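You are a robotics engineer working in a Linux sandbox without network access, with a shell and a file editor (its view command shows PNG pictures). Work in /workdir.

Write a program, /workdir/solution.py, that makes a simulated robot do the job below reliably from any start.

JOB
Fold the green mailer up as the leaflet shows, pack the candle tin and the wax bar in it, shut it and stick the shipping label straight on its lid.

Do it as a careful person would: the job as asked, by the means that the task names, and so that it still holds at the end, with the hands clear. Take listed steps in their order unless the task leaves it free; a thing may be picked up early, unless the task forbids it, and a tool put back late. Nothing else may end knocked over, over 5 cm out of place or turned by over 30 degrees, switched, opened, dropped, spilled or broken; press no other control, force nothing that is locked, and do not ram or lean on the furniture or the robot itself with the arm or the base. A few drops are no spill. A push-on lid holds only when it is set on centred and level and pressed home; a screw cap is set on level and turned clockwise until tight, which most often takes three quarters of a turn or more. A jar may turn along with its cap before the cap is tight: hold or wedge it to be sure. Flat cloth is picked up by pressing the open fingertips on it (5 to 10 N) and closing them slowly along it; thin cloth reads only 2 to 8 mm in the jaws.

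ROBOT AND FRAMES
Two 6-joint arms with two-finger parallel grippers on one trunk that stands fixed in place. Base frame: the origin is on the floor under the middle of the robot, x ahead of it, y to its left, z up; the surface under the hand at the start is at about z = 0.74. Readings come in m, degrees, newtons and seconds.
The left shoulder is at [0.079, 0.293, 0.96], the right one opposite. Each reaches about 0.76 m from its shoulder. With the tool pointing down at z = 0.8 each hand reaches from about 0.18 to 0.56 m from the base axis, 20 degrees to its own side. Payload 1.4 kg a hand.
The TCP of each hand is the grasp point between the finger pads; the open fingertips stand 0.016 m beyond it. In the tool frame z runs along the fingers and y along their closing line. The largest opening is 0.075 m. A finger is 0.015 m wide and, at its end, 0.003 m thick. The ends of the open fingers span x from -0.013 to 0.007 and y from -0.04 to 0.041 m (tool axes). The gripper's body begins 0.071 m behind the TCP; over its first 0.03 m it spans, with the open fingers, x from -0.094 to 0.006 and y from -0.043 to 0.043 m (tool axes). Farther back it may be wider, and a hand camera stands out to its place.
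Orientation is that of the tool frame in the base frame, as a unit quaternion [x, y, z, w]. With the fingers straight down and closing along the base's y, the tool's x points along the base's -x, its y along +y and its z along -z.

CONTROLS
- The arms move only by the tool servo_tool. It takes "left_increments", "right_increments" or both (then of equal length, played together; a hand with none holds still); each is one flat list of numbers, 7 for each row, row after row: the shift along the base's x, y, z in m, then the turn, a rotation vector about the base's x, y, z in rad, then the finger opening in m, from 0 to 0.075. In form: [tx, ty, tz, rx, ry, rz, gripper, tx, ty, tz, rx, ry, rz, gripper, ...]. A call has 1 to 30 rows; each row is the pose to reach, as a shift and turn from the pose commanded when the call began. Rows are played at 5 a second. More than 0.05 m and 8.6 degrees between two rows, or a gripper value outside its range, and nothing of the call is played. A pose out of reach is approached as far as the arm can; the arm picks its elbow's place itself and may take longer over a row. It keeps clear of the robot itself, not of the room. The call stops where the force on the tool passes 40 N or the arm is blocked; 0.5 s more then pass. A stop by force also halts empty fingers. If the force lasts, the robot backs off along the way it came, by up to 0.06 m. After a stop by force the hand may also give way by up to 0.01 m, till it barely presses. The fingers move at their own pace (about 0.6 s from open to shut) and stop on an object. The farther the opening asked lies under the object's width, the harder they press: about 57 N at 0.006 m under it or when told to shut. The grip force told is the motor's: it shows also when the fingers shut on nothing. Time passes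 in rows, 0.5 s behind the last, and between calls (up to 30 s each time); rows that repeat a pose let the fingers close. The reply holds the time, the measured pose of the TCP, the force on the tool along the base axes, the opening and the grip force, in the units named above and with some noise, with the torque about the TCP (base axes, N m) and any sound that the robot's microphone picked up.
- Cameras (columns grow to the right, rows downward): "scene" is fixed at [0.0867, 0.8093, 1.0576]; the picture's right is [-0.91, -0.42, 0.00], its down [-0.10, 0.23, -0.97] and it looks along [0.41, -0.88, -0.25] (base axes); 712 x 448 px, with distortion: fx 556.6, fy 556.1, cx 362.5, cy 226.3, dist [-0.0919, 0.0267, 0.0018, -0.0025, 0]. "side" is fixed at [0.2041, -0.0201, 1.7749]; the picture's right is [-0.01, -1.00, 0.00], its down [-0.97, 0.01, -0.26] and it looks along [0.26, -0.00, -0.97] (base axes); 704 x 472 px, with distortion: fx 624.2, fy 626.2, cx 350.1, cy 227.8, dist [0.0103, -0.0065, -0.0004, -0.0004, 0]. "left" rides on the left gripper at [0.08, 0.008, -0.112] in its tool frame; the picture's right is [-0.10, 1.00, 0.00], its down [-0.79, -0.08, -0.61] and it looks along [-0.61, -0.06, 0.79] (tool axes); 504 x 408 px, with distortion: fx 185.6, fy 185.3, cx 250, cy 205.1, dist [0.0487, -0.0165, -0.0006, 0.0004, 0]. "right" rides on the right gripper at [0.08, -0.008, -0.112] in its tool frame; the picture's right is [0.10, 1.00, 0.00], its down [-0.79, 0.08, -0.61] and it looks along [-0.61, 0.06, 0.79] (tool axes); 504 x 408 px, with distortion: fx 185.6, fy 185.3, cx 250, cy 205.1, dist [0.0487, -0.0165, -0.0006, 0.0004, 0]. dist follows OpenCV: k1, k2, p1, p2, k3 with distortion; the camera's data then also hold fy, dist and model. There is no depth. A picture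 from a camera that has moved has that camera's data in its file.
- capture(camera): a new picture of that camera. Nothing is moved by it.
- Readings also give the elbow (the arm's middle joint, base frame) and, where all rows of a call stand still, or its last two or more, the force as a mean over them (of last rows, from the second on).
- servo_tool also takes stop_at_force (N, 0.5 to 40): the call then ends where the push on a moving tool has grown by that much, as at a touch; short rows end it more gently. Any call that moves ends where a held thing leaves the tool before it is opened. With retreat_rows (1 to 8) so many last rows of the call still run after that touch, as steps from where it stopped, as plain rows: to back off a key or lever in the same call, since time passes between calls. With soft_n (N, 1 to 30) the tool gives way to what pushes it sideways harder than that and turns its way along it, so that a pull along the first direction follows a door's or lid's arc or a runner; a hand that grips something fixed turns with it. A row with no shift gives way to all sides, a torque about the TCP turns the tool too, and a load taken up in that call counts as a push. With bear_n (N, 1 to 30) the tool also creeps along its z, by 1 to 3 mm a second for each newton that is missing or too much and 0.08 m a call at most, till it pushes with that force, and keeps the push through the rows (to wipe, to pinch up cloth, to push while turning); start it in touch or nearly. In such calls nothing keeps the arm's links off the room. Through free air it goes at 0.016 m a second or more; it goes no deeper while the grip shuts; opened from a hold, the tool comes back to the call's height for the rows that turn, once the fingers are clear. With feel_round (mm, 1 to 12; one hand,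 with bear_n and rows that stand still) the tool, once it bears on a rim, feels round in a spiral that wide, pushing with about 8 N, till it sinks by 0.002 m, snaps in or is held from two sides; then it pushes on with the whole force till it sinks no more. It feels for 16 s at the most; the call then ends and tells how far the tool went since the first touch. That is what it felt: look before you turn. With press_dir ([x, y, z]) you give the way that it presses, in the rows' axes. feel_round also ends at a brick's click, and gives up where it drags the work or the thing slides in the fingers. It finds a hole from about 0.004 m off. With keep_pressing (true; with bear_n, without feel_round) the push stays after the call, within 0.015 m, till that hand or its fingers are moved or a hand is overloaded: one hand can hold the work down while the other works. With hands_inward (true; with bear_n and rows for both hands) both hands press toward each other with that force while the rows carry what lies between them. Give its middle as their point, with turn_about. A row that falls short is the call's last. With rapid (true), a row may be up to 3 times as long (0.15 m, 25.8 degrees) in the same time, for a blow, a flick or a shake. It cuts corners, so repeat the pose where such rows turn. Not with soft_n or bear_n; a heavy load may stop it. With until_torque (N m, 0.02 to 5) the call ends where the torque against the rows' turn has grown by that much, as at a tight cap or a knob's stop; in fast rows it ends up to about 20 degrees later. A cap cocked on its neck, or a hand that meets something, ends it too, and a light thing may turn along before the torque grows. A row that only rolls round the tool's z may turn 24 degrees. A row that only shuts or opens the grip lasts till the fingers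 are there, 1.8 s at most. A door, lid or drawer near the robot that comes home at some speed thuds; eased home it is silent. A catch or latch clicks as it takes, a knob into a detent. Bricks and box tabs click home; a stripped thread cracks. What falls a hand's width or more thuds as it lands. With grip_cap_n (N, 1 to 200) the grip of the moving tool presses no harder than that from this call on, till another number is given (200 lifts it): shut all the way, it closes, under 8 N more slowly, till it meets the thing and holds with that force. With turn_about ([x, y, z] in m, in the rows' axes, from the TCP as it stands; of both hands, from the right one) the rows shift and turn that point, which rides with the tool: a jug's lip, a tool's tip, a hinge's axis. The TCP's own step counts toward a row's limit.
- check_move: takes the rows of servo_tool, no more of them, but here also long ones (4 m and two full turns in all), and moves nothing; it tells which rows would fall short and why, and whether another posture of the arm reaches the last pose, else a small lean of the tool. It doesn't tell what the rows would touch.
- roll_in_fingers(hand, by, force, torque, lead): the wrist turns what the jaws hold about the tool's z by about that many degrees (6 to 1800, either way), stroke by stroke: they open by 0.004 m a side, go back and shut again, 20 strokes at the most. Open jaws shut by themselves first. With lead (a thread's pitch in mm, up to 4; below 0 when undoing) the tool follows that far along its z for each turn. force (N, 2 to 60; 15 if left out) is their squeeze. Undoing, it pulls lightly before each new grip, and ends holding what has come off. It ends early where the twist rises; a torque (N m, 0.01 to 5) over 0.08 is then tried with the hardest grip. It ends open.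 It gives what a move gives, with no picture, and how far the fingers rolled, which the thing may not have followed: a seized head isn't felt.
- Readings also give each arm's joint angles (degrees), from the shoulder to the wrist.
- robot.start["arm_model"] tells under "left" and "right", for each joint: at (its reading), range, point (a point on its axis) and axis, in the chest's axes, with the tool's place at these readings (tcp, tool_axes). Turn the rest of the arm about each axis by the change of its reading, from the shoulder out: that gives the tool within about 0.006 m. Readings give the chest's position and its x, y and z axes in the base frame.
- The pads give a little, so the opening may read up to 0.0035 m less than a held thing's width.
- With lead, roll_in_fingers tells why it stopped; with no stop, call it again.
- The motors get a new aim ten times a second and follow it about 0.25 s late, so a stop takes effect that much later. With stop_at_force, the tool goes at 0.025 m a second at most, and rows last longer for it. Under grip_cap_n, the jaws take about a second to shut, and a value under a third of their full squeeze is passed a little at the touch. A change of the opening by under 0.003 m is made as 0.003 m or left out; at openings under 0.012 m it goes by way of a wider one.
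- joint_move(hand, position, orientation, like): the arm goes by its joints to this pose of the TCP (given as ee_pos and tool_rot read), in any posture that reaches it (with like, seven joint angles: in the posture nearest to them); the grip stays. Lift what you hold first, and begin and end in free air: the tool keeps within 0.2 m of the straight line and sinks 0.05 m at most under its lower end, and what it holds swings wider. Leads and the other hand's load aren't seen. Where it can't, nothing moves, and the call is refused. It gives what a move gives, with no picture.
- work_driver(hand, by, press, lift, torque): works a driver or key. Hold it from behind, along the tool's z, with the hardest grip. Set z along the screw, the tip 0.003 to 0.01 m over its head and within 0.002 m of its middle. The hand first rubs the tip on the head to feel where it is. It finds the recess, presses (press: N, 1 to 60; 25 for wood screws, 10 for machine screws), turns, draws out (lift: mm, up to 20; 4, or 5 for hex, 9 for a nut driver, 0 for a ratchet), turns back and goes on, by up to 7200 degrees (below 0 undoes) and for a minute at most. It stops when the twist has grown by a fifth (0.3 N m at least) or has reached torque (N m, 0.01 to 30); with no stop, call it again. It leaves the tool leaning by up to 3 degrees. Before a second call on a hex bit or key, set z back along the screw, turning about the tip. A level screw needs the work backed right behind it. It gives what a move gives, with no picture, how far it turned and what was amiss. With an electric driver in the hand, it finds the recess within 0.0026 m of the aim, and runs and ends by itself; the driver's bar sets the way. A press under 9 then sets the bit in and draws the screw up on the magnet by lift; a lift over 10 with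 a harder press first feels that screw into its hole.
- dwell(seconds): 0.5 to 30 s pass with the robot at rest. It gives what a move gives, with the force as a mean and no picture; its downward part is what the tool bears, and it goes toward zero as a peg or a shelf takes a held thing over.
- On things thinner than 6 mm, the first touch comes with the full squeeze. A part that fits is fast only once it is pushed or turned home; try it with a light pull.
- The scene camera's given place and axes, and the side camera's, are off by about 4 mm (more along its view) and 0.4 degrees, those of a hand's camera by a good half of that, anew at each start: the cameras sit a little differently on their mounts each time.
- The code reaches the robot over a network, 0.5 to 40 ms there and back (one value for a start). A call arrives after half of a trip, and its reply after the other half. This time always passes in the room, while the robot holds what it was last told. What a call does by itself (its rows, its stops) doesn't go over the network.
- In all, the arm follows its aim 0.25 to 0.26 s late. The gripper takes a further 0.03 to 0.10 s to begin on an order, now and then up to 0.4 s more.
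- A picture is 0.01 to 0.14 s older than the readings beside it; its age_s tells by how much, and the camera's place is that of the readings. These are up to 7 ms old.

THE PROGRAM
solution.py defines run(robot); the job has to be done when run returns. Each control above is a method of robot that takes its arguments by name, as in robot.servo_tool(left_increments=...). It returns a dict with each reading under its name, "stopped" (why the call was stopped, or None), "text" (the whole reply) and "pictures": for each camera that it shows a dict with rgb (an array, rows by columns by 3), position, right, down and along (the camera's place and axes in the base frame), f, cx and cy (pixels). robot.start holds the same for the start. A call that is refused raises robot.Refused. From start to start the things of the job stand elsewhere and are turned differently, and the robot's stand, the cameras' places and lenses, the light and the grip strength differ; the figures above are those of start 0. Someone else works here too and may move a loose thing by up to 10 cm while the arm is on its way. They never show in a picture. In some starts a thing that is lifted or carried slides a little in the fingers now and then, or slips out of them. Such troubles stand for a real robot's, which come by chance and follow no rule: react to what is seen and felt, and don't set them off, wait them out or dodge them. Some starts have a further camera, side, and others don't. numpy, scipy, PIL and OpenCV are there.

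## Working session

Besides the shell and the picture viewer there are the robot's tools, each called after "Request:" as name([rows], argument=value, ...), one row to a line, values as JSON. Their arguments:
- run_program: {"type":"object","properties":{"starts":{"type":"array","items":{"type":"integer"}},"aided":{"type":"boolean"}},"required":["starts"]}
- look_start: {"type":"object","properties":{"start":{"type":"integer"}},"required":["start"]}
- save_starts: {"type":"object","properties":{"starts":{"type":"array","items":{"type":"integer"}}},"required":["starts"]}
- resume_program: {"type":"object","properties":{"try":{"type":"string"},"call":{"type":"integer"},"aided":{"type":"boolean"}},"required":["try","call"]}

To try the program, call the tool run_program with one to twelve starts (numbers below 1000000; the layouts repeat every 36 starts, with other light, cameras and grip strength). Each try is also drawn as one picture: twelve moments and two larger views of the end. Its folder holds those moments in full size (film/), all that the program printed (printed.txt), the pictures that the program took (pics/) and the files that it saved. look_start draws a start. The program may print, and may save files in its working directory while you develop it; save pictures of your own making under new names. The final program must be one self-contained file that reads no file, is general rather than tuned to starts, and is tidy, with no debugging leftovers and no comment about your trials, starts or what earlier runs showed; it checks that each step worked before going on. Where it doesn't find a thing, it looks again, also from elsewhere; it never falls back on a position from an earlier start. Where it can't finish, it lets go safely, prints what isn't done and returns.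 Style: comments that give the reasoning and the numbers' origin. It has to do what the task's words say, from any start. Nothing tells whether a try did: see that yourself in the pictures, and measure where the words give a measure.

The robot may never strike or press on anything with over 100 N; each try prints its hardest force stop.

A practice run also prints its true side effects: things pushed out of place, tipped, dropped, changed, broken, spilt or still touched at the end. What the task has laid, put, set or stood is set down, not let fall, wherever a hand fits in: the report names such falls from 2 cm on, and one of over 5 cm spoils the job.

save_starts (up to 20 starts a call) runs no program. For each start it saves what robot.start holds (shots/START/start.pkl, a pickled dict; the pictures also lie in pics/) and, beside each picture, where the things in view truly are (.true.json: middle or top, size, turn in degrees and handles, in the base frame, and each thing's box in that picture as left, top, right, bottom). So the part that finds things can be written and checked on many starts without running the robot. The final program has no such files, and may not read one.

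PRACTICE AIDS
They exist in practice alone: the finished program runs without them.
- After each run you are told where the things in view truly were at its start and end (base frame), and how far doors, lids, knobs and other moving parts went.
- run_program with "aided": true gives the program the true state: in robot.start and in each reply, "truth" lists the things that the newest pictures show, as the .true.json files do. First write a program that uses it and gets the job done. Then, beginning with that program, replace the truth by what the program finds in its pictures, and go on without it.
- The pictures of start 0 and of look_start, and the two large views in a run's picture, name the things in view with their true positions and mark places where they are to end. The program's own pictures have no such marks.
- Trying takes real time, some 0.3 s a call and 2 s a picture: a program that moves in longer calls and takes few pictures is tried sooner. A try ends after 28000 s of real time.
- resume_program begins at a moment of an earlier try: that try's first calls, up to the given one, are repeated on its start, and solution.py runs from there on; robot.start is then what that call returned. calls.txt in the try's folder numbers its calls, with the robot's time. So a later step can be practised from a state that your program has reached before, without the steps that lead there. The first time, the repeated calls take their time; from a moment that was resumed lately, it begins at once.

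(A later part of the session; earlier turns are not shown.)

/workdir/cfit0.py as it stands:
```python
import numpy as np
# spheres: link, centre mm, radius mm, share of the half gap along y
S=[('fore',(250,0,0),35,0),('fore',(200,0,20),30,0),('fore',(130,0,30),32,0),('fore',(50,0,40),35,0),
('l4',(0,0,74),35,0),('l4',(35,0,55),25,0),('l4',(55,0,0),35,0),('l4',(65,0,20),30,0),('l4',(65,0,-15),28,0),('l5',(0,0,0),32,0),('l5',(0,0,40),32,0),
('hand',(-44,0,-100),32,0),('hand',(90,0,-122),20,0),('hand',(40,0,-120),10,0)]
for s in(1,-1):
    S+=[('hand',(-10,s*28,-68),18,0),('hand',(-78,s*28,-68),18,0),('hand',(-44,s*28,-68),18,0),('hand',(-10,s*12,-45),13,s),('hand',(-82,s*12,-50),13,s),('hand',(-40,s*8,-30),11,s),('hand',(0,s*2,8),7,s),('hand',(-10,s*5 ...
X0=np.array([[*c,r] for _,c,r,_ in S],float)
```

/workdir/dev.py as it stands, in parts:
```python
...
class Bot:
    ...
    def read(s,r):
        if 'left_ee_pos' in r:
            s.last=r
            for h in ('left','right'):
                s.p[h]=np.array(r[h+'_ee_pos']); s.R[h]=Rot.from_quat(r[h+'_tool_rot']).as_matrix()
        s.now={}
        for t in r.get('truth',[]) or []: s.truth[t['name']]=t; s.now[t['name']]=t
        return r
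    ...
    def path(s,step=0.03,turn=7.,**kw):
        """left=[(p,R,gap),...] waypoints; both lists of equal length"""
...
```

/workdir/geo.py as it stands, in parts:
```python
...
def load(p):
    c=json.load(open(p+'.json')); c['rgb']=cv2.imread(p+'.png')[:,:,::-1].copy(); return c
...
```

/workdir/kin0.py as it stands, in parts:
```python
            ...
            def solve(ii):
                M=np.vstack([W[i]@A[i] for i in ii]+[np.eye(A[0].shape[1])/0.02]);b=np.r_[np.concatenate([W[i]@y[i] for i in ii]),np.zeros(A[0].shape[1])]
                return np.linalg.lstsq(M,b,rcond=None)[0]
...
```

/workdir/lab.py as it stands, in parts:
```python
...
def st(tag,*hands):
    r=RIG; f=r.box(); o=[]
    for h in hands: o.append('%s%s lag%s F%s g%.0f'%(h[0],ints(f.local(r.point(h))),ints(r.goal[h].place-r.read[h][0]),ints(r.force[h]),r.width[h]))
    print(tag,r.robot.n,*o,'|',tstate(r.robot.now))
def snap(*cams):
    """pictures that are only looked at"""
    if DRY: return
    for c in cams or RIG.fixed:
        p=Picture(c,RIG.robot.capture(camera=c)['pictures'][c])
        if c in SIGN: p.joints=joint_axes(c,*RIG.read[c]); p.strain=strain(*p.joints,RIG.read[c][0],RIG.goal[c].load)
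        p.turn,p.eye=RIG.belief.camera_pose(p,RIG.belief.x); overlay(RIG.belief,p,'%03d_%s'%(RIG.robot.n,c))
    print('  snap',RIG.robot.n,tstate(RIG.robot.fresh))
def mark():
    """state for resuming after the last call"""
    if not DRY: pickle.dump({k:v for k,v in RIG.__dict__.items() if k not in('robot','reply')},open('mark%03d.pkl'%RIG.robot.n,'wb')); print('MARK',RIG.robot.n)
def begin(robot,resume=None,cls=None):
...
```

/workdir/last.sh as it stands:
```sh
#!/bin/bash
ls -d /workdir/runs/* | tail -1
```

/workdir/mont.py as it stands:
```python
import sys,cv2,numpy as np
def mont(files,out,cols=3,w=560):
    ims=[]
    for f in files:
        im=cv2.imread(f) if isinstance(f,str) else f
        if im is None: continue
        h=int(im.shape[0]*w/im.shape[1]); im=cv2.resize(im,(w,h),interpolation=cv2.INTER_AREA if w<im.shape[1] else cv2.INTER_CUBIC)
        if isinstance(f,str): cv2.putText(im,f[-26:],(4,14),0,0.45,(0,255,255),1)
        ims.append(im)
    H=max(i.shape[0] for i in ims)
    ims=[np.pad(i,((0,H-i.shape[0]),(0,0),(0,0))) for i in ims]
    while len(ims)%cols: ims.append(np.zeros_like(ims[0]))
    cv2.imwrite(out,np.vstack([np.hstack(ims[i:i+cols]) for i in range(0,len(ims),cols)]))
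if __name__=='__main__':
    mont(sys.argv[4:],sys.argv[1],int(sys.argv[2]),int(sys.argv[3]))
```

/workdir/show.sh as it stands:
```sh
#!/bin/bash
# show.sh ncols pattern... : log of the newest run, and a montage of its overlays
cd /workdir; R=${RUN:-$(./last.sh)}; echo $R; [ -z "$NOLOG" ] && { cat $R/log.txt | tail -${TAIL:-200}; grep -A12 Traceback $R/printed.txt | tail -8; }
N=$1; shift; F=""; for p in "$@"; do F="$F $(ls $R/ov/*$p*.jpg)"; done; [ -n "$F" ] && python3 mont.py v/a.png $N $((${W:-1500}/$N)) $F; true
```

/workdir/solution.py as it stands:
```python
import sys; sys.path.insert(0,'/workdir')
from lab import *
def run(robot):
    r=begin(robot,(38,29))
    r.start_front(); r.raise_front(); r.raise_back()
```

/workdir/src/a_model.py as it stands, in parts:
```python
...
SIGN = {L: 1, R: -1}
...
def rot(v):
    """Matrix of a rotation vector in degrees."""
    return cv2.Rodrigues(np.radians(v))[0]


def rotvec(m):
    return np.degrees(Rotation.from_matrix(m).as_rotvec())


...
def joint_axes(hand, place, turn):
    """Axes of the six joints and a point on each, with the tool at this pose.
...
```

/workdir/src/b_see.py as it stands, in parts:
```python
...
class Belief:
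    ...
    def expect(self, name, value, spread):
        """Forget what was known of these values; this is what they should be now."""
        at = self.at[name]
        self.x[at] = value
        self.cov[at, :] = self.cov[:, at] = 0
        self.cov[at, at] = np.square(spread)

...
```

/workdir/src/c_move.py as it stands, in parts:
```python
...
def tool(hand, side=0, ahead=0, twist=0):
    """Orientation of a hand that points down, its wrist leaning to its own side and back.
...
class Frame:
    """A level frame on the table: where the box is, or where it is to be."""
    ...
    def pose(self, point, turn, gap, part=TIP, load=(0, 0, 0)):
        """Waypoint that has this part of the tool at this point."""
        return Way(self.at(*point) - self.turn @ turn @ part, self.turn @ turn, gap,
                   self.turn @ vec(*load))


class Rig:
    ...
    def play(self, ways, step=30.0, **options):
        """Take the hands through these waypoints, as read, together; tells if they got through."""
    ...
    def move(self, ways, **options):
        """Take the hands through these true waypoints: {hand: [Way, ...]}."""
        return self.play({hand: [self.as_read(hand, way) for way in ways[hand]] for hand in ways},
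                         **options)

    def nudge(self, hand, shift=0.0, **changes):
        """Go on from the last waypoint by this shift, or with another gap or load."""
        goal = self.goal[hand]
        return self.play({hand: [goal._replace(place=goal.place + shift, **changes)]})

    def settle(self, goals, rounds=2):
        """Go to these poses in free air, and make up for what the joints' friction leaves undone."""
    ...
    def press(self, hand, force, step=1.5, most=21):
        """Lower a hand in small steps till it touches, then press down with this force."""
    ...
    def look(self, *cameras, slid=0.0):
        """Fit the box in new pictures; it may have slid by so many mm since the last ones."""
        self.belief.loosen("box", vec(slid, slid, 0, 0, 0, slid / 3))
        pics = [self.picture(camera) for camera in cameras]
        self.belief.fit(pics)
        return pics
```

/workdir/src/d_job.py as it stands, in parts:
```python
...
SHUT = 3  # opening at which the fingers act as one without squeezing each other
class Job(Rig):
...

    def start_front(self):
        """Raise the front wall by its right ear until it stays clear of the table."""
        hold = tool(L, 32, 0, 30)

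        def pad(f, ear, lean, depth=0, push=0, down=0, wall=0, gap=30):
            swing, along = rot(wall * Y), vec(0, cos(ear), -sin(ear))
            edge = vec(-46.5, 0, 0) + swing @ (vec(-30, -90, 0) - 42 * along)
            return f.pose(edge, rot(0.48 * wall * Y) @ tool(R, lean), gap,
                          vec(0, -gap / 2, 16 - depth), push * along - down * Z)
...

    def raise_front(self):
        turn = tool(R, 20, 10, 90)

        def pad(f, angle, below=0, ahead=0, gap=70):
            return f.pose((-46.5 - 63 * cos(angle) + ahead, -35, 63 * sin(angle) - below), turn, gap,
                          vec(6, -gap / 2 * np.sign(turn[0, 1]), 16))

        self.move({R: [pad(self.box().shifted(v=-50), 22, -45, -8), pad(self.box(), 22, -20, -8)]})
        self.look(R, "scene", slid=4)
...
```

Request:
resume_program(try="038_start26", call=29, aided=true)

```text
start 26: the program crashed; ended at 60 s after 39 calls; force stops 0; side effects: sp mailer is still touched; picture: runs/042_start26/film.png
truly, at the start (base frame, m): green mailer middle [0.326, 0.017, 0.741], turned -88.0 degrees; candle tin middle [0.334, 0.46, 0.75], turned 85.0 degrees; green mailer inside top [0.33, 0.017, 0.743], turned -88.0 degrees; wax bar middle [0.411, 0.292, 0.749], turned -117.0 degrees; shipping label middle [0.444, -0.267, 0.815], turned -67.0 degrees; green mailer left inner wall middle [0.319, 0.211, 0.741], turned to -0.0 degrees (shut 90.0, open 0.0); green mailer right front ear middle [0.254, -0.096, 0.741], turned to -0.0 degrees (shut 90.0, open 0.0); green mailer left wall top middle [0.32, 0.177, 0.741], turned to -0.0 degrees (shut 90.0, open 0.0); green mailer right outer wall middle [0.331, -0.108, 0.741], turned to -0.0 degrees (shut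 90.0, open 0.0); green mailer front wall middle [0.249, 0.014, 0.741], turned to 0.0 degrees (shut 90.0, open 0.0); green mailer right wall top middle [0.332, -0.143, 0.741], turned to -0.0 degrees (shut 90.0, open 0.0); green mailer left outer wall middle [0.322, 0.142, 0.741], turned to -0.0 degrees (shut 90.0, open 0.0); green mailer right inner wall middle [0.334, -0.177, 0.741], turned to -0.0 degrees (shut 90.0, open 0.0); green mailer right back ear middle [0.407, -0.09, 0.741], turned to 0.0 degrees (shut 90.0, open 0.0); green mailer left front ear middle [0.246, 0.124, 0.741], turned to -0.0 degrees (shut 90.0, open 0.0); green mailer left back ear middle [0.399, 0.13, 0.741], turned to 0.0 degrees (shut 90.0, open 0.0)
truly, at the end (base frame, m): green mailer middle [0.353, 0.002, 0.741], turned -90.0 degrees; candle tin middle [0.334, 0.46, 0.75], turned 85.0 degrees; green mailer inside top [0.357, 0.002, 0.743], turned -90.0 degrees; wax bar middle [0.411, 0.292, 0.749], turned -117.0 degrees; shipping label middle [0.444, -0.267, 0.815], turned -67.0 degrees; green mailer front wall middle [0.275, 0.001, 0.742], turned to 0.0 degrees (shut 90.0, open 0.0); green mailer back wall middle [0.431, 0.002, 0.742], turned to 0.0 degrees (shut 90.0, open 0.0); green mailer left outer wall middle [0.352, 0.127, 0.742], turned to 0.0 degrees (shut 90.0, open 0.0); green mailer right front ear middle [0.277, -0.109, 0.744], turned to 5.8 degrees (shut 90.0, open 0.0); green mailer left back ear middle [0.428, 0.112, 0.742], turned to 0.0 degrees (shut 90.0, open 0.0); green mailer left front ear middle [0.275, 0.111, 0.742], turned to 0.0 degrees (shut 90.0, open 0.0); green mailer left wall top middle [0.351, 0.162, 0.742], turned to 0.1 degrees (shut 90.0,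 open 0.0); green mailer right outer wall middle [0.353, -0.123, 0.742], turned to 0.0 degrees (shut 90.0, open 0.0); green mailer lid middle [0.507, 0.003, 0.742], turned to -0.0 degrees (shut 90.0, open 0.0); green mailer left inner wall middle [0.351, 0.196, 0.742], turned to -0.0 degrees (shut 90.0, open 0.0); green mailer right back ear middle [0.43, -0.108, 0.742], turned to 0.0 degrees (shut 90.0, open 0.0)
truly, parts that move: green mailer left inner wall turns from 90 (shut) to 0 (open) degrees: -0 at the start, -0 to -0 on the way, -0 at the end; green mailer right front ear turns from 90 (shut) to 0 (open) degrees: -0 at the start, -0 to 22.2 on the way, 5.8 at the end; green mailer left wall top turns from 90 (shut) to 0 (open) degrees: -0 at the start, -0 to 0.1 on the way, 0.1 at the end; green mailer right outer wall turns from 90 (shut) to 0 (open) degrees: -0 at the start, -0 to -0 on the way, 0 at the end; green mailer front wall turns from 90 (shut) to 0 (open) degrees: 0 at the start, 0 to 0.3 on the way, 0 at the end; green mailer right wall top turns from 90 (shut) to 0 (open) degrees: -0 at the start, -0 to 0.2 on the way, 0.2 at the end; green mailer left outer wall turns from 90 (shut) to 0 (open) degrees: -0 at the start, -0 to -0 on the way, 0 at the end; green mailer right inner wall turns from 90 (shut) to 0 (open) degrees: -0 at the start, -0 to -0 on the way, -0 at the end
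Traceback (most recent call last):
  File "solution.py", line 5, in run
    r.start_front(); r.raise_front(); r.raise_back()
                     ~~~~~~~~~~~~~^^
  File "/workdir/src/d_job.py", line 107, in raise_front
    raise Trouble("the front wall stayed down")
lab.Trouble: the front wall stayed down
```

```bash
cd /workdir && ./show.sh 4 scene; ls $(./last.sh)/ov/*.jpg | xargs -n1 basename | tr '\n' ' '
```

```text
/workdir/runs/042_start26
  see 32 start_front:62 leri 412  box(345 18 0 0 0 1)/(355 14 0 0 1)
  see 41 start_front:65 ri 205  box(345 18 0 0 0 1)/(355 13 -0 0 1)
pull 53 r(-76 -122 2) lag(0 1 0) F(2 -0 8) g30 l(0 16 2) lag(4 -10 3) F(1 15 28) g4 |  (354 8 -0 0 1)
e25 55 r(-77 -122 19) lag(0 3 3) F(3 -6 -0) g30 l(0 16 2) lag(4 -10 3) F(2 15 28) g4 | Rfe=22 (354 8 -0 0 0)
e50 56 r(-78 -103 29) lag(2 2 1) F(0 1 2) g30 l(-0 11 3) lag(4 -5 2) F(2 10 24) g4 | Rfe=6 (353 2 -0 0 0)
grip 59 r(-77 -106 18) lag(0 1 1) F(0 -0 3) g0 l(-2 11 3) lag(7 -1 5) F(2 2 24) g3 | Rfe=6 (353 2 -0 0 0)
  snap 60 Rfe=6 (353 2 -0 0 0)
w55 61 r(-38 -108 24) lag(-6 -0 4) F(-3 1 1) g0 l(-2 11 3) lag(7 -1 5) F(2 2 24) g3 | Rfe=6 (353 2 -0 0 0)
  snap 62 Rfe=6 (353 2 -0 0 0)
off 65 r(-56 -132 49) lag(-3 -1 1) F(-1 1 -2) g20 l(-2 11 3) lag(7 -1 5) F(2 2 25) g3 | Rfe=6 (353 2 -0 0 0)
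  see 68 raise_front:103 risc 440 Rfe=7/6 box(343 7 0 0 0 0)/(353 2 -0 0 0)
MARK 68
  File "solution.py", line 5, in run
    r.start_front(); r.raise_front(); r.raise_back()
                     ~~~~~~~~~~~~~^^
  File "/workdir/src/d_job.py", line 107, in raise_front
    raise Trouble("the front wall stayed down")
lab.Trouble: the front wall stayed down
032_left.jpg 032_right.jpg 041_right.jpg 060_right.jpg 062_scene.jpg 068_right.jpg 068_scene.jpg 
```

```bash
cd /workdir && python3 - <<'E'
s=open('src/d_job.py').read()
a=s.index("    def start_front(self):"); b=s.index("    def raise_front(self):")
new='''    def prise_ear(self):
        """Bend the right front ear up by its edge, while the left hand holds the floor down."""
        hold, turn, pad = tool(L, 32, 0, 30), tool(R, 10), vec(0, -15, 16)
        f = self.box()
        self.move({L: [f.pose((0, 25, 30), hold, SHUT)], R: [f.pose((-73, -139, 20), turn, 30, pad)]})
        self.look(L, R, slid=2)
        self.settle({L: self.box().pose((0, 25, 8), hold, SHUT)}, 1)
        self.press(L, 15)
        self.look(R, slid=2)
        f = self.box()
        self.settle({R: f.pose((-73, -136.5, 4), turn, 30, pad)})
        self.press(R, 5, 1)
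        start, pull = self.goal[R], self.goal[L]._replace(load=-15 * Z - 7 * f.v)
        self.play({L: [pull._replace(place=pull.place - 19 * f.v)]}, step=3)
        st('pull', R, L)  #dbg

        def edge(angle, push, down=0):
            along = cos(angle) * f.v - sin(angle) * Z
            return start._replace(place=start.place + 42 * (f.v - along), load=push * along - down * Z)

        self.play({R: [edge(0, 17, 6)]}, step=6)
        st('pre', R, L)  #dbg
        self.play({R: [edge(angle, 17) for angle in (0, 3, 6, 10, 15, 20, 25, 30, 35, 40, 45, 50)]}, step=3)
        st('e50', R, L)  #dbg
        self.nudge(L, 12 * f.v, load=-17 * Z)
        self.play({R: [edge(35, 8), edge(25, 0)]}, step=8)
        self.nudge(R, -18 * f.v + 15 * Z)
        self.belief.expect("right front ear", 17, 8)
        self.look(R, slid=5)
        mark()  #dbg

    def start_front(self):
        """Raise the front wall by its ear until it stays clear of the table."""
        def pad(f, reach, wall=0, gap=24, height=None):
            point = vec(-36, -90 - reach * cos(42), reach * sin(42) if height is None else height)
            return f.pose(vec(-46.5, 0, 0) + rot(wall * Y) @ point, rot(0.4 * wall * Y) @ tool(R, 47),
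                          gap, vec(0, -gap / 2, 16))

        f = self.box()
        self.settle({R: pad(f, 70, height=6)})
        self.move({R: [pad(f, 50, height=3.5), pad(f, 25, height=6), pad(f, 18, height=9)]}, step=8)
        st('under', R, L)  #dbg
        self.move({R: [pad(f, 18, gap=6)]})
        self.nudge(R, gap=0)
        st('grip', R, L)  #dbg
        snap(R)  #dbg
        self.move({R: [pad(f, 18, wall, 0) for wall in (15, 30, 45, 55)]})
        st('w55', R, L)  #dbg
        snap('scene')  #dbg
        self.move({R: [pad(f, 18, wall, 0) for wall in (40, 25)]})
        self.nudge(R, gap=20)
        self.nudge(R, -35 * self.goal[R].turn[:, 2])
        st('off', R, L)  #dbg
        self.belief.expect("front", 22, 8)
        self.belief.expect("right front ear", 20, 10)

'''
open('src/d_job.py','w').write(s[:a]+new+s[b:])
E
sed -i 's/r.start_front();/r.prise_ear(); r.start_front();/' solution.py; python3 dry.py 26
```

```text
calls 45
```

Request:
resume_program(try="038_start26", call=29, aided=true)

```text
start 26: the program crashed; ended at 63 s after 45 calls; force stops 0; side effects: sp mailer is still touched; picture: runs/043_start26/film.png
truly, at the start (base frame, m): green mailer middle [0.326, 0.017, 0.741], turned -88.0 degrees; candle tin middle [0.334, 0.46, 0.75], turned 85.0 degrees; green mailer inside top [0.33, 0.017, 0.743], turned -88.0 degrees; wax bar middle [0.411, 0.292, 0.749], turned -117.0 degrees; shipping label middle [0.444, -0.267, 0.815], turned -67.0 degrees; green mailer left inner wall middle [0.319, 0.211, 0.741], turned to -0.0 degrees (shut 90.0, open 0.0); green mailer right front ear middle [0.254, -0.096, 0.741], turned to -0.0 degrees (shut 90.0, open 0.0); green mailer left wall top middle [0.32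, 0.177, 0.741], turned to -0.0 degrees (shut 90.0, open 0.0); green mailer right outer wall middle [0.331, -0.108, 0.741], turned to -0.0 degrees (shut 90.0, open 0.0); green mailer front wall middle [0.249, 0.014, 0.741], turned to 0.0 degrees (shut 90.0, open 0.0); green mailer right wall top middle [0.332, -0.143, 0.741], turned to -0.0 degrees (shut 90.0, open 0.0); green mailer left outer wall middle [0.322, 0.142, 0.741], turned to -0.0 degrees (shut 90.0, open 0.0); green mailer right inner wall middle [0.334, -0.177, 0.741], turned to -0.0 degrees (shut 90.0, open 0.0); green mailer right back ear middle [0.407, -0.09, 0.741], turned to 0.0 degrees (shut 90.0, open 0.0); green mailer left front ear middle [0.246, 0.124, 0.741], turned to -0.0 degrees (shut 90.0, open 0.0); green mailer left back ear middle [0.399, 0.13, 0.741], turned to 0.0 degrees (shut 90.0, open 0.0)
truly, at the end (base frame, m): green mailer middle [0.356, 0.005, 0.741], turned -88.0 degrees; candle tin middle [0.334, 0.46, 0.75], turned 85.0 degrees; green mailer inside top [0.36, 0.005, 0.743], turned -88.0 degrees; wax bar middle [0.411, 0.292, 0.749], turned -117.0 degrees; shipping label middle [0.444, -0.267, 0.815], turned -67.0 degrees; green mailer front wall middle [0.278, 0.002, 0.745], turned to 6.0 degrees (shut 90.0, open 0.0); green mailer back wall middle [0.434, 0.008, 0.742], turned to 0.0 degrees (shut 90.0, open 0.0); green mailer left outer wall middle [0.351, 0.13, 0.742], turned to 0.7 degrees (shut 90.0, open 0.0); green mailer right front ear middle [0.285, -0.107, 0.752], turned to 20.8 degrees (shut 90.0, open 0.0); green mailer left back ear middle [0.427, 0.118, 0.742], turned to 0.5 degrees (shut 90.0, open 0.0); green mailer left front ear middle [0.275,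 0.112, 0.745], turned to 0.0 degrees (shut 90.0, open 0.0); green mailer left wall top middle [0.349, 0.164, 0.742], turned to 0.1 degrees (shut 90.0, open 0.0); green mailer right outer wall middle [0.361, -0.12, 0.741], turned to -0.0 degrees (shut 90.0, open 0.0); green mailer lid middle [0.51, 0.011, 0.742], turned to -0.0 degrees (shut 90.0, open 0.0); green mailer left inner wall middle [0.348, 0.198, 0.743], turned to -0.0 degrees (shut 90.0, open 0.0); green mailer right back ear middle [0.436, -0.102, 0.742], turned to 0.0 degrees (shut 90.0, open 0.0)
truly, parts that move: green mailer left inner wall turns from 90 (shut) to 0 (open) degrees: -0 at the start, -0 to -0 on the way, -0 at the end; green mailer right front ear turns from 90 (shut) to 0 (open) degrees: -0 at the start, -0 to 44.5 on the way, 20.8 at the end; green mailer left wall top turns from 90 (shut) to 0 (open) degrees: -0 at the start, -0 to 0.1 on the way, 0.1 at the end; green mailer right outer wall turns from 90 (shut) to 0 (open) degrees: -0 at the start, -1.1 to -0 on the way, -0 at the end; green mailer front wall turns from 90 (shut) to 0 (open) degrees: 0 at the start, 0 to 20.2 on the way, 6 at the end; green mailer right wall top turns from 90 (shut) to 0 (open) degrees: -0 at the start, -0 to 0.2 on the way, 0.2 at the end; green mailer left outer wall turns from 90 (shut) to 0 (open) degrees: -0 at the start, -0 to 0.7 on the way, 0.7 at the end; green mailer right inner wall turns from 90 (shut) to 0 (open) degrees: -0 at the start, -0 to -0 on the way, -0 at the end
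Traceback (most recent call last):
  File "solution.py", line 5, in run
    r.prise_ear(); r.start_front(); r.raise_front(); r.raise_back()
                                    ~~~~~~~~~~~~~^^
  File "/workdir/src/d_job.py", line 118, in raise_front
    raise Trouble("the front wall stayed down")
lab.Trouble: the front wall stayed down
```

```bash
cd /workdir && ./show.sh 4 scene; ls $(./last.sh)/ov/*.jpg | xargs -n1 basename | tr '\n' ' '
```

```text
/workdir/runs/043_start26
  see 32 prise_ear:55 leri 412  box(345 18 0 0 0 1)/(355 14 0 0 1)
  see 41 prise_ear:58 ri 210  box(345 18 0 0 0 1)/(355 13 -0 0 1)
pull 53 r(-73 -121 2) lag(-0 1 0) F(2 0 9) g30 l(-0 16 1) lag(4 -11 4) F(2 16 31) g4 |  (354 9 -0 0 1)
pre 54 r(-75 -126 2) lag(-2 -4 -2) F(2 -12 -0) g31 l(-0 17 1) lag(4 -11 4) F(2 15 29) g4 | Rfe=2 (354 9 -0 0 1)
e50 55 r(-74 -115 27) lag(-1 4 6) F(2 -9 2) g30 l(-0 17 1) lag(4 -11 4) F(3 15 31) g4 | Rfe=36 (354 9 -0 0 1)
  see 59 prise_ear:78 ri 210 Rfe=17/15 box(344 12 0 0 0 1)/(354 9 -0 0 1)
MARK 59
under 63 r(-87 -98 16) lag(4 3 2) F(2 -2 -3) g24 l(0 23 3) lag(6 -5 5) F(3 4 26) g3 | Rfe=33 (354 9 -0 0 1)
grip 65 r(-84 -102 14) lag(1 1 0) F(-4 -0 2) g2 l(-0 23 3) lag(6 -5 5) F(3 5 25) g3 | Rfe=43 (354 8 -0 0 1)
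  snap 66 Rfe=43 (354 8 -0 0 1)
w55 67 r(-65 -109 27) lag(7 5 9) F(-9 5 -6) g2 l(3 20 4) lag(3 -3 4) F(2 4 26) g3 | Rfe=44 F=20 (359 6 0 0 4)
  snap 68 Rfe=44 F=20 (359 6 0 0 4)
off 71 r(-68 -131 46) lag(-3 2 3) F(0 0 -2) g20 l(0 20 3) lag(5 -2 4) F(2 2 22) g3 | Rfe=21 F=6 (356 5 -0 0 2)
  see 74 raise_front:114 risc 427 F=4/6 Rfe=23/21 box(346 9 0 0 0 2)/(356 5 -0 0 2)
MARK 74
  File "solution.py", line 5, in run
    r.prise_ear(); r.start_front(); r.raise_front(); r.raise_back()
                                    ~~~~~~~~~~~~~^^
  File "/workdir/src/d_job.py", line 118, in raise_front
    raise Trouble("the front wall stayed down")
lab.Trouble: the front wall stayed down
032_left.jpg 032_right.jpg 041_right.jpg 059_right.jpg 066_right.jpg 068_scene.jpg 074_right.jpg 074_scene.jpg 
```

```bash
cd /workdir && python3 - <<'E'
s=open('src/d_job.py').read()
s=s.replace("""rot(0.4 * wall * Y) @ tool(R, 47),
                          gap, vec(0, -gap / 2, 16))""","""
                          rot(wall * Y) @ tool(R, 45) @ rot(-(8 + wall / 5) * Y), gap, vec(0, -gap / 2, 16))""").replace("for wall in (15, 30, 45, 55)]","for wall in (12, 24, 36, 48)]").replace("(40, 25)]","(35, 22)]").replace("point = vec(-36,","point = vec(-32,")
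open('src/d_job.py','w').write(s)
E
sed -i 's/r.prise_ear(); //; s/(38,29)/(43,59)/' solution.py; python3 dry.py 26
```

```text
DRY start_front:89 {'br': (-7, 5, '')}
DRY start_front:90 {'br': (-7, 5, '')}
DRY start_front:92 {'br': (-7, 0, '')}
DRY start_front:93 {'br': (-7, 0, '')}
DRY start_front:96 {'br': (1, 0, ''), 'tr': (1, 7, '')}
calls 23
```

```bash
cd /workdir && sed -i 's|-(8 + wall / 5) \* Y|-(3 + wall / 3) * Y|' src/d_job.py; python3 dry.py 26
```

```text
DRY start_front:90 {'br': (4, 5, '')}
DRY start_front:96 {'tr': (4, 7, '')}
calls 23
```

Request:
resume_program(try="043_start26", call=59, aided=true)

```text
start 26: the program ran to its end; ended at 87 s after 43 calls; force stops 0; side effects: none; picture: runs/044_start26/film.png
truly, at the start (base frame, m): green mailer middle [0.326, 0.017, 0.741], turned -88.0 degrees; candle tin middle [0.334, 0.46, 0.75], turned 85.0 degrees; green mailer inside top [0.33, 0.017, 0.743], turned -88.0 degrees; wax bar middle [0.411, 0.292, 0.749], turned -117.0 degrees; shipping label middle [0.444, -0.267, 0.815], turned -67.0 degrees; green mailer left inner wall middle [0.319, 0.211, 0.741], turned to -0.0 degrees (shut 90.0, open 0.0); green mailer right front ear middle [0.254, -0.096, 0.741], turned to -0.0 degrees (shut 90.0, open 0.0); green mailer left wall top middle [0.32, 0.177, 0.741], turned to -0.0 degrees (shut 90.0, open 0.0); green mailer right outer wall middle [0.331, -0.108, 0.741], turned to -0.0 degrees (shut 90.0, open 0.0); green mailer front wall middle [0.249, 0.014, 0.741], turned to 0.0 degrees (shut 90.0, open 0.0); green mailer right wall top middle [0.332, -0.143, 0.741], turned to -0.0 degrees (shut 90.0, open 0.0); green mailer left outer wall middle [0.322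, 0.142, 0.741], turned to -0.0 degrees (shut 90.0, open 0.0); green mailer right inner wall middle [0.334, -0.177, 0.741], turned to -0.0 degrees (shut 90.0, open 0.0); green mailer right back ear middle [0.407, -0.09, 0.741], turned to 0.0 degrees (shut 90.0, open 0.0); green mailer left front ear middle [0.246, 0.124, 0.741], turned to -0.0 degrees (shut 90.0, open 0.0); green mailer left back ear middle [0.399, 0.13, 0.741], turned to 0.0 degrees (shut 90.0, open 0.0)
truly, at the end (base frame, m): green mailer middle [0.358, 0.006, 0.741], turned -87.0 degrees; candle tin middle [0.334, 0.46, 0.75], turned 85.0 degrees; green mailer inside top [0.362, 0.006, 0.743], turned -87.0 degrees; wax bar middle [0.411, 0.292, 0.749], turned -117.0 degrees; shipping label middle [0.444, -0.267, 0.815], turned -67.0 degrees; green mailer left lid wing middle [0.506, 0.117, 0.742], turned to 0.0 degrees (shut 90.0, open 0.0); green mailer front wall middle [0.281, 0.002, 0.748], turned to 12.7 degrees (shut 90.0, open 0.0); green mailer left back ear middle [0.429, 0.119, 0.742], turned to 0.1 degrees (shut 90.0, open 0.0); green mailer right front ear middle [0.289, -0.106, 0.755], turned to 21.8 degrees (shut 90.0, open 0.0); green mailer lid middle [0.512, 0.012, 0.742], turned to -0.0 degrees (shut 90.0, open 0.0); green mailer right outer wall middle [0.363, -0.119, 0.742], turned to 0.1 degrees (shut 90.0, open 0.0); green mailer back wall middle [0.436, 0.009, 0.742], turned to 0.0 degrees (shut 90.0, open 0.0); green mailer right wall top middle [0.365, -0.154, 0.742], turned to 0.1 degrees (shut 90.0, open 0.0); green mailer tuck flap middle [0.584, 0.016, 0.741], turned to 0.0 degrees (shut 90.0, open 0.0); green mailer right back ear middle [0.439, -0.101, 0.742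], turned to 0.0 degrees (shut 90.0, open 0.0); green mailer left outer wall middle [0.352, 0.13, 0.742], turned to 0.1 degrees (shut 90.0, open 0.0)
truly, parts that move: green mailer left inner wall turns from 90 (shut) to 0 (open) degrees: -0 at the start, -0 to -0 on the way, -0 at the end; green mailer right front ear turns from 90 (shut) to 0 (open) degrees: -0 at the start, -0 to 45.5 on the way, 21.8 at the end; green mailer left wall top turns from 90 (shut) to 0 (open) degrees: -0 at the start, -0 to 0.1 on the way, 0.1 at the end; green mailer right outer wall turns from 90 (shut) to 0 (open) degrees: -0 at the start, -0 to 0.1 on the way, 0.1 at the end; green mailer front wall turns from 90 (shut) to 0 (open) degrees: 0 at the start, 0 to 34.9 on the way, 12.7 at the end; green mailer right wall top turns from 90 (shut) to 0 (open) degrees: -0 at the start, -0 to 0.2 on the way, 0.1 at the end; green mailer left outer wall turns from 90 (shut) to 0 (open) degrees: -0 at the start, -0 to 0.1 on the way, 0.1 at the end; green mailer right inner wall turns from 90 (shut) to 0 (open) degrees: -0 at the start, -0 to -0 on the way, -0 at the end
```

```bash
cd /workdir && ./show.sh 4 scene; ls $(./last.sh)/ov/*.jpg | xargs -n1 basename | tr '\n' ' '
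```

```text
/workdir/runs/044_start26
under 63 r(-83 -97 15) lag(4 3 2) F(1 -2 -3) g24 l(0 23 3) lag(6 -5 5) F(2 5 25) g3 | Rfe=34 (354 9 -0 0 1)
grip 65 r(-80 -102 14) lag(2 0 1) F(0 0 0) g2 l(-0 23 3) lag(6 -5 5) F(2 3 25) g3 | Rfe=45 (354 8 -0 0 1)
  snap 66 Rfe=45 (354 8 -0 0 1)
w55 67 r(-65 -104 30) lag(5 1 3) F(-6 4 -2) g2 l(0 22 3) lag(5 -4 5) F(3 5 24) g3 | Rfe=46 F=35 (355 8 0 0 1)
  snap 68 Rfe=46 F=35 (355 8 0 0 1)
off 71 r(-67 -127 47) lag(-2 -1 1) F(-0 0 -3) g20 l(-1 22 3) lag(6 -4 4) F(2 4 24) g3 | Rfe=22 F=14 (353 7 -0 0 0)
  see 74 raise_front:114 risc 396 F=13/14 Rfe=23/22 box(343 12 0 0 0 0)/(353 7 -0 0 0)
MARK 74
s45 77 r(-64 -32 38) lag(12 2 6) F(-4 2 -4) g70 | F=32 Rfe=22 (353 7 -0 0 0)
s80 78 r(-51 -29 40) lag(-1 -0 -1) F(-2 -2 1) g12 | F=13 Rfe=22 (358 7 -0 0 3)
grip 79 r(-51 -29 40) lag(-1 -0 -0) F(-0 0 1) g0 | F=13 Rfe=22 (358 7 -0 0 3)
over 82 r(-21 -29 31) lag(-7 -0 3) F(-3 -2 0) g0 | F=13 Rfe=22 (358 6 -0 0 3)
back 83 r(-64 -32 33) lag(4 2 4) F(1 2 -2) g0 | F=13 Rfe=22 (358 6 -0 0 3)
  see 87 raise_front:135 leriscsi 922 F=15/13 Rfe=22/22 box(346 12 0 0 0 3)/(358 6 -0 0 3)
MARK 87
up 88 r(-57 -28 111) lag(-2 -1 1) F(-0 0 -2) g0 l(93 163 87) lag(-1 -2 3) F(-3 -1 1) g4 | F=13 Rfe=22 (358 6 -0 0 3)
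  snap 90 F=13 Rfe=22 (358 6 -0 0 3)
under 91 r(-59 -30 110) lag(-1 1 2) F(0 0 -3) g0 l(87 100 19) lag(4 -0 3) F(0 -1 -2) g4 | F=13 Rfe=22 (358 6 -0 0 3)
  snap 92 F=13 Rfe=22 (358 6 -0 0 3)
b30 93 r(-31 -29 38) lag(-6 -0 0) F(-2 -2 0) g0 l(89 85 24) lag(2 -0 2) F(4 1 -3) g4 | F=13 Rfe=22 (358 6 -0 0 3)
  snap 94 F=13 Rfe=22 (358 6 -0 0 3)
b60 95 r(-1 -27 41) lag(2 -2 -2) F(-4 -2 1) g0 l(118 58 44) lag(-0 1 -3) F(-3 -0 1) g4 | F=13 Rfe=22 (358 6 -0 0 3)
  snap 96 F=13 Rfe=22 (358 6 -0 0 3)
b115 97 r(-33 -33 29) lag(7 3 6) F(2 2 -1) g0 l(60 52 38) lag(5 -1 2) F(4 -0 -2) g4 | F=13 Rfe=22 (358 6 -0 0 3)
  snap 99 F=13 Rfe=22 (358 6 -0 0 3)
rest 100 r(-27 -31 32) lag(3 1 3) F(1 2 -2) g0 l(126 70 36) lag(-3 0 -0) F(-5 -1 1) g4 | F=13 Rfe=22 (358 6 -0 0 3)
  snap 102 F=13 Rfe=22 (358 6 -0 0 3)
MARK 102
066_right.jpg 068_scene.jpg 074_right.jpg 074_scene.jpg 087_left.jpg 087_right.jpg 087_scene.jpg 087_side.jpg 089_left.jpg 090_scene.jpg 092_scene.jpg 094_scene.jpg 096_scene.jpg 098_scene.jpg 099_side.jpg 101_scene.jpg 102_left.jpg 
```

```bash
cd /workdir; head -c 600 runs/044_start26/calls.txt; ls runs/044_start26 | head -20; sed -n 1,30p t_stiff.py
```

```text
1 0.1 s capture
2 0.1 s capture
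3 0.7 s capture
4 0.9 s capture
5 3.1 s servo_tool
6 3.2 s capture
7 3.2 s capture
8 4.5 s servo_tool
9 5.3 s servo_tool
10 6.0 s servo_tool
11 6.7 s servo_tool
12 7.5 s servo_tool
13 8.2 s servo_tool
14 8.9 s servo_tool
15 9.7 s servo_tool
16 10.4 s servo_tool
17 11.2 s servo_tool
18 11.9 s servo_tool
19 12.6 s servo_tool
20 13.3 s servo_tool
21 14.1 s servo_tool
22 14.9 s servo_tool
23 17.6 s servo_tool
24 18.4 s servo_tool
25 19.3 s servo_tool
26 19.3 s capture
27 19.4 s capture
28 19.4 s capture
29 19.5 s capture
30 21.1 s servo_tool
31 21.1 s capture
32 21.calls.txt
film
film.png
log.txt
mark074.pkl
mark087.pkl
mark102.pkl
ov
pics
printed.txt
solution.py
import pickle,glob
exec(open('src/a_model.py').read())
np.set_printoptions(precision=2,suppress=True,linewidth=170)
for run in ('024','025','026','028','030','034','035','021'):
    D=[]
    for fn in glob.glob(f'runs/{run}*/moves.pkl'):
        f=open(fn,'rb')
        try:
            while 1:
                c,l=pickle.load(f)
                for h in c:
                    p=1000*vec(*l[h+'_ee_pos']); T=Rotation.from_quat(l[h+'_tool_rot']).as_matrix()
                    ax,pt=joint_axes(h,p,T); J=np.vstack([np.radians(np.cross(ax,p-pt)).T,ax.T])
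                    dq=np.linalg.solve(J,np.r_[p-1000*c[h][0],rotvec(T@c[h][1].T)])
                    tau=np.cross(ax,p-pt)/1000@l[h+'_force']+ax@l[h+'_torque']
                    D.append(np.r_[dq,tau])
        except EOFError: pass
    D=np.array(D); D=D[np.abs(D[:,:6]).max(1)<9]
    fits=[np.polyfit(D[:,j],D[:,6+j],1) for j in range(6)]
    print(run,len(D),'k',vec(*[f[0] for f in fits]),'c',vec(*[f[1] for f in fits]),'r',vec(*[np.corrcoef(D[:,j],D[:,6+j])[0,1] for j in range(6)]),'sd',D[:,:6].std(0))
```

```bash
cd /workdir && cp solution.py exp_c.py && cat > solution.py <<'E'
import sys; sys.path.insert(0,'/workdir')
from lab import *
def run(robot):
    r=begin(robot); rng=np.random.default_rng(1); D=[]
    def rec():
        D.append({h:(r.aim[h],r.read[h],r.force[h],vec(*r.reply[h+'_torque'])) for h in SIGN})
    rec()
    for i in range(14):
        W={}
        for h in SIGN:
            W[h]=Frame(370,0).pose((rng.uniform(-50,50),SIGN[h]*rng.uniform(100,160),rng.uniform(110,150)),tool(h,rng.uniform(10,50),rng.uniform(-10,10),rng.choice([0,30,90])),20)
        r.play({h:[W[h]] for h in SIGN}); rec()
        for k in range(4):
            s=[12,12,4,4][k]
            r.play({h:[r.goal[h]._replace(place=r.goal[h].place+rng.normal(0,s,3)*vec(1,.6,.6))] for h in SIGN}); rec()
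    pickle.dump(D,open('free.pkl','wb'))
E
python3 dry.py 26
```

```text
calls 70
```

Request:
run_program(starts=[26,3])

```text
start 26: the program ran to its end; ended at 82 s after 70 calls; force stops 0; side effects: none; picture: runs/045_start26/film.png
truly, at the start (base frame, m): green mailer middle [0.326, 0.017, 0.741], turned -88.0 degrees; candle tin middle [0.334, 0.46, 0.75], turned 85.0 degrees; green mailer inside top [0.33, 0.017, 0.743], turned -88.0 degrees; wax bar middle [0.411, 0.292, 0.749], turned -117.0 degrees; shipping label middle [0.444, -0.267, 0.815], turned -67.0 degrees; green mailer left inner wall middle [0.319, 0.211, 0.741], turned to -0.0 degrees (shut 90.0, open 0.0); green mailer right front ear middle [0.254, -0.096, 0.741], turned to -0.0 degrees (shut 90.0, open 0.0); green mailer left wall top middle [0.32, 0.177, 0.741], turned to -0.0 degrees (shut 90.0, open 0.0); green mailer right outer wall middle [0.331, -0.108, 0.741], turned to -0.0 degrees (shut 90.0, open 0.0); green mailer front wall middle [0.249, 0.014, 0.741], turned to 0.0 degrees (shut 90.0, open 0.0); green mailer right wall top middle [0.332, -0.143, 0.741], turned to -0.0 degrees (shut 90.0, open 0.0); green mailer left outer wall middle [0.322, 0.142, 0.741], turned to -0.0 degrees (shut 90.0, open 0.0); green mailer right inner wall middle [0.334, -0.177, 0.741], turned to -0.0 degrees (shut 90.0, open 0.0); green mailer right back ear middle [0.407, -0.09, 0.741], turned to 0.0 degrees (shut 90.0, open 0.0); green mailer left front ear middle [0.246, 0.124, 0.741], turned to -0.0 degrees (shut 90.0, open 0.0); green mailer left back ear middle [0.399, 0.13, 0.741], turned to 0.0 degrees (shut 90.0, open 0.0)
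truly, at the end (base frame, m): green mailer middle [0.326, 0.017, 0.741], turned -88.0 degrees; candle tin middle [0.334, 0.46, 0.75], turned 85.0 degrees; green mailer inside top [0.33, 0.017, 0.743], turned -88.0 degrees; wax bar middle [0.411, 0.292, 0.749], turned -117.0 degrees; shipping label middle [0.444, -0.267, 0.815], turned -67.0 degrees; green mailer left back ear middle [0.399, 0.13, 0.741], turned to 0.0 degrees (shut 90.0, open 0.0); green mailer left outer wall middle [0.322, 0.142, 0.741], turned to -0.0 degrees (shut 90.0, open 0.0); green mailer left wall top middle [0.32, 0.177, 0.741], turned to -0.0 degrees (shut 90.0, open 0.0); green mailer left lid wing middle [0.476, 0.127, 0.741], turned to 0.0 degrees (shut 90.0, open 0.0); green mailer left inner wall middle [0.319, 0.211, 0.741], turned to -0.0 degrees (shut 90.0, open 0.0); green mailer right back ear middle [0.407, -0.09, 0.741], turned to 0.0 degrees (shut 90.0, open 0.0); label feeder middle [0.485, -0.25, 0.777], turned -67.0 degrees; green mailer back wall middle [0.404, 0.02, 0.741], turned to -0.0 degrees (shut 90.0, open 0.0); green mailer right wall top middle [0.332, -0.143, 0.741], turned to -0.0 degrees (shut 90.0, open 0.0); green mailer right inner wall middle [0.334, -0.177, 0.741], turned to -0.0 degrees (shut 90.0, open 0.0); green mailer left front ear middle [0.246, 0.124, 0.741], turned to -0.0 degrees (shut 90.0, open 0.0)
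truly, parts that move: green mailer left inner wall turns from 90 (shut) to 0 (open) degrees: -0 at the start, -0 to -0 on the way, -0 at the end; green mailer right front ear turns from 90 (shut) to 0 (open) degrees: -0 at the start, -0 to -0 on the way, -0 at the end; green mailer left wall top turns from 90 (shut) to 0 (open) degrees: -0 at the start, -0 to -0 on the way, -0 at the end; green mailer right outer wall turns from 90 (shut) to 0 (open) degrees: -0 at the start, -0 to -0 on the way, -0 at the end; green mailer front wall turns from 90 (shut) to 0 (open) degrees: 0 at the start, 0 to 0 on the way, 0 at the end; green mailer right wall top turns from 90 (shut) to 0 (open) degrees: -0 at the start, -0 to -0 on the way, -0 at the end; green mailer left outer wall turns from 90 (shut) to 0 (open) degrees: -0 at the start, -0 to -0 on the way, -0 at the end; green mailer right inner wall turns from 90 (shut) to 0 (open) degrees: -0 at the start, -0 to -0 on the way, -0 at the end

start 3: the program ran to its end; ended at 80 s after 70 calls; force stops 0; side effects: none; picture: runs/045_start3/film.png
truly, at the start (base frame, m): green mailer middle [0.276, 0.021, 0.741], turned -102.0 degrees; candle tin middle [0.39, 0.376, 0.75], turned 152.0 degrees; green mailer inside top [0.28, 0.02, 0.743], turned -102.0 degrees; wax bar middle [0.567, 0.325, 0.749], turned -54.0 degrees; shipping label middle [0.455, -0.239, 0.815], turned -81.0 degrees; folded teal t-shirt middle [0.392, 0.585, 0.771], turned -89.0 degrees; folded blue t-shirt middle [0.395, 0.589, 0.75], turned -91.0 degrees; green mailer right outer wall middle [0.249, -0.101, 0.741], turned to -0.0 degrees (shut 90.0, open 0.0); green mailer right back ear middle [0.327, -0.103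, 0.741], turned to 0.0 degrees (shut 90.0, open 0.0); green mailer back wall middle [0.352, 0.004, 0.741], turned to -0.0 degrees (shut 90.0, open 0.0); green mailer right front ear middle [0.177, -0.07, 0.741], turned to -0.0 degrees (shut 90.0, open 0.0); green mailer front wall middle [0.2, 0.038, 0.741], turned to -0.0 degrees (shut 90.0, open 0.0); green mailer right wall top middle [0.241, -0.135, 0.741], turned to -0.0 degrees (shut 90.0, open 0.0); green mailer right inner wall middle [0.234, -0.168, 0.741], turned to -0.0 degrees (shut 90.0, open 0.0); green mailer right lid wing middle [0.403, -0.114, 0.741], turned to 0.0 degrees (shut 90.0, open 0.0); green mailer lid middle [0.427, -0.012, 0.741], turned to -0.0 degrees (shut 90.0, open 0.0)
truly, at the end (base frame, m): green mailer middle [0.276, 0.021, 0.741], turned -102.0 degrees; candle tin middle [0.39, 0.376, 0.75], turned 152.0 degrees; green mailer inside top [0.28, 0.02, 0.743], turned -102.0 degrees; wax bar middle [0.567, 0.325, 0.749], turned -54.0 degrees; shipping label middle [0.455, -0.239, 0.815], turned -81.0 degrees; green mailer left back ear middle [0.374, 0.112, 0.741], turned to 0.0 degrees (shut 90.0, open 0.0); green mailer left wall top middle [0.31, 0.177, 0.741], turned to -0.0 degrees (shut 90.0, open 0.0); green mailer left outer wall middle [0.303, 0.143, 0.741], turned to -0.0 degrees (shut 90.0, open 0.0); green mailer left lid wing middle [0.448, 0.09, 0.741], turned to 0.0 degrees (shut 90.0, open 0.0); green mailer left inner wall middle [0.317, 0.21, 0.741], turned to -0.0 degrees (shut 90.0, open 0.0); green mailer right lid wing middle [0.403, -0.114, 0.741], turned to 0.0 degrees (shut 90.0, open 0.0); label feeder middle [0.498, -0.232, 0.777], turned -81.0 degrees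; green mailer right back ear middle [0.327, -0.103, 0.741], turned to 0.0 degrees (shut 90.0, open 0.0); green mailer back wall middle [0.352, 0.004, 0.741], turned to -0.0 degrees (shut 90.0, open 0.0); green mailer left front ear middle [0.225, 0.145, 0.741], turned to -0.0 degrees (shut 90.0, open 0.0); green mailer lid middle [0.427, -0.012, 0.741], turned to -0.0 degrees (shut 90.0, open 0.0)
truly, parts that move: green mailer right outer wall turns from 90 (shut) to 0 (open) degrees: -0 at the start, -0 to -0 on the way, -0 at the end; green mailer right back ear turns from 90 (shut) to 0 (open) degrees: 0 at the start, 0 to 0 on the way, 0 at the end; green mailer back wall turns from 90 (shut) to 0 (open) degrees: -0 at the start, -0 to -0 on the way, -0 at the end; green mailer right front ear turns from 90 (shut) to 0 (open) degrees: -0 at the start, -0 to -0 on the way, -0 at the end; green mailer front wall turns from 90 (shut) to 0 (open) degrees: -0 at the start, -0 to -0 on the way, -0 at the end; green mailer right wall top turns from 90 (shut) to 0 (open) degrees: -0 at the start, -0 to -0 on the way, -0 at the end; green mailer right inner wall turns from 90 (shut) to 0 (open) degrees: -0 at the start, -0 to -0 on the way, -0 at the end; green mailer right lid wing turns from 90 (shut) to 0 (open) degrees: 0 at the start, 0 to 0 on the way, 0 at the end
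```

```bash
cd /workdir && cat > t_fric.py <<'E'
import pickle,glob
from scipy.optimize import least_squares
exec(open('src/a_model.py').read())
np.set_printoptions(precision=2,suppress=True,linewidth=170)
def J(h,p,T):
    ax,pt=joint_axes(h,p,T); return np.vstack([np.radians(np.cross(ax,p-pt)).T,ax.T])
def dq(h,a,b): return np.linalg.solve(J(h,a[0],a[1]),np.r_[b[0]-a[0],rotvec(b[1]@a[1].T)])
for fn in sorted(glob.glob('runs/*/free.pkl')):
    D=pickle.load(open(fn,'rb'))
    for h in SIGN:
        E=np.array([dq(h,d[h][1],d[h][0]) for d in D]); steps=[]
        for a,b in zip(D,D[1:]):
            a,b=a[h][0],b[h][0]; w=rotvec(b[1]@a[1].T); P=[(a[0]+f*(b[0]-a[0]),rot(f*w)@a[1]) for f in np.linspace(0,1,7)]
            steps.append([dq(h,x,y) for x,y in zip(P,P[1:])])
        steps=np.array(steps); out=[]
        for j in range(6):
            def res(x):
                e=E[0,j]-x[1]; o=[]
                for s in steps[:,:,j]:
                    for d in s: e=np.clip(e+d,-x[0],x[0])
                    o.append(e+x[1])
                return np.array(o)-E[1:,j]
            x=min((least_squares(res,[d,0]) for d in(.1,.5,1.5)),key=lambda s:s.cost); out.append([*x.x,x.fun.std(),E[:,j].std()])
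        out=np.array(out).T; print(fn[5:12],h[0],'dead',out[0],'sag',out[1],'rms',out[2],'of',out[3])
E
python3 t_fric.py
```

```text
045_sta l dead [0.08 0.34 0.21 0.44 0.55 0.61] sag [-0.01 -0.02 -0.03  0.04 -0.1   0.05] rms [0.07 0.21 0.28 0.37 0.25 0.35] of [0.1  0.36 0.33 0.54 0.58 0.62]
045_sta r dead [0.08 0.29 0.21 0.62 0.65 0.74] sag [ 0.03  0.08 -0.27  0.24  0.05  0.07] rms [0.1  0.12 0.17 0.32 0.21 0.39] of [0.12 0.28 0.26 0.62 0.58 0.73]
045_sta l dead [0.09 0.26 0.13 0.5  0.63 0.69] sag [ 0.04 -0.02 -0.07  0.14 -0.16  0.09] rms [0.1  0.13 0.23 0.29 0.2  0.32] of [0.13 0.28 0.26 0.56 0.64 0.66]
045_sta r dead [0.07 0.29 0.19 0.56 0.52 0.78] sag [-0.01  0.03 -0.13  0.12  0.07  0.01] rms [0.1  0.15 0.2  0.3  0.2  0.38] of [0.11 0.31 0.27 0.58 0.46 0.74]
```

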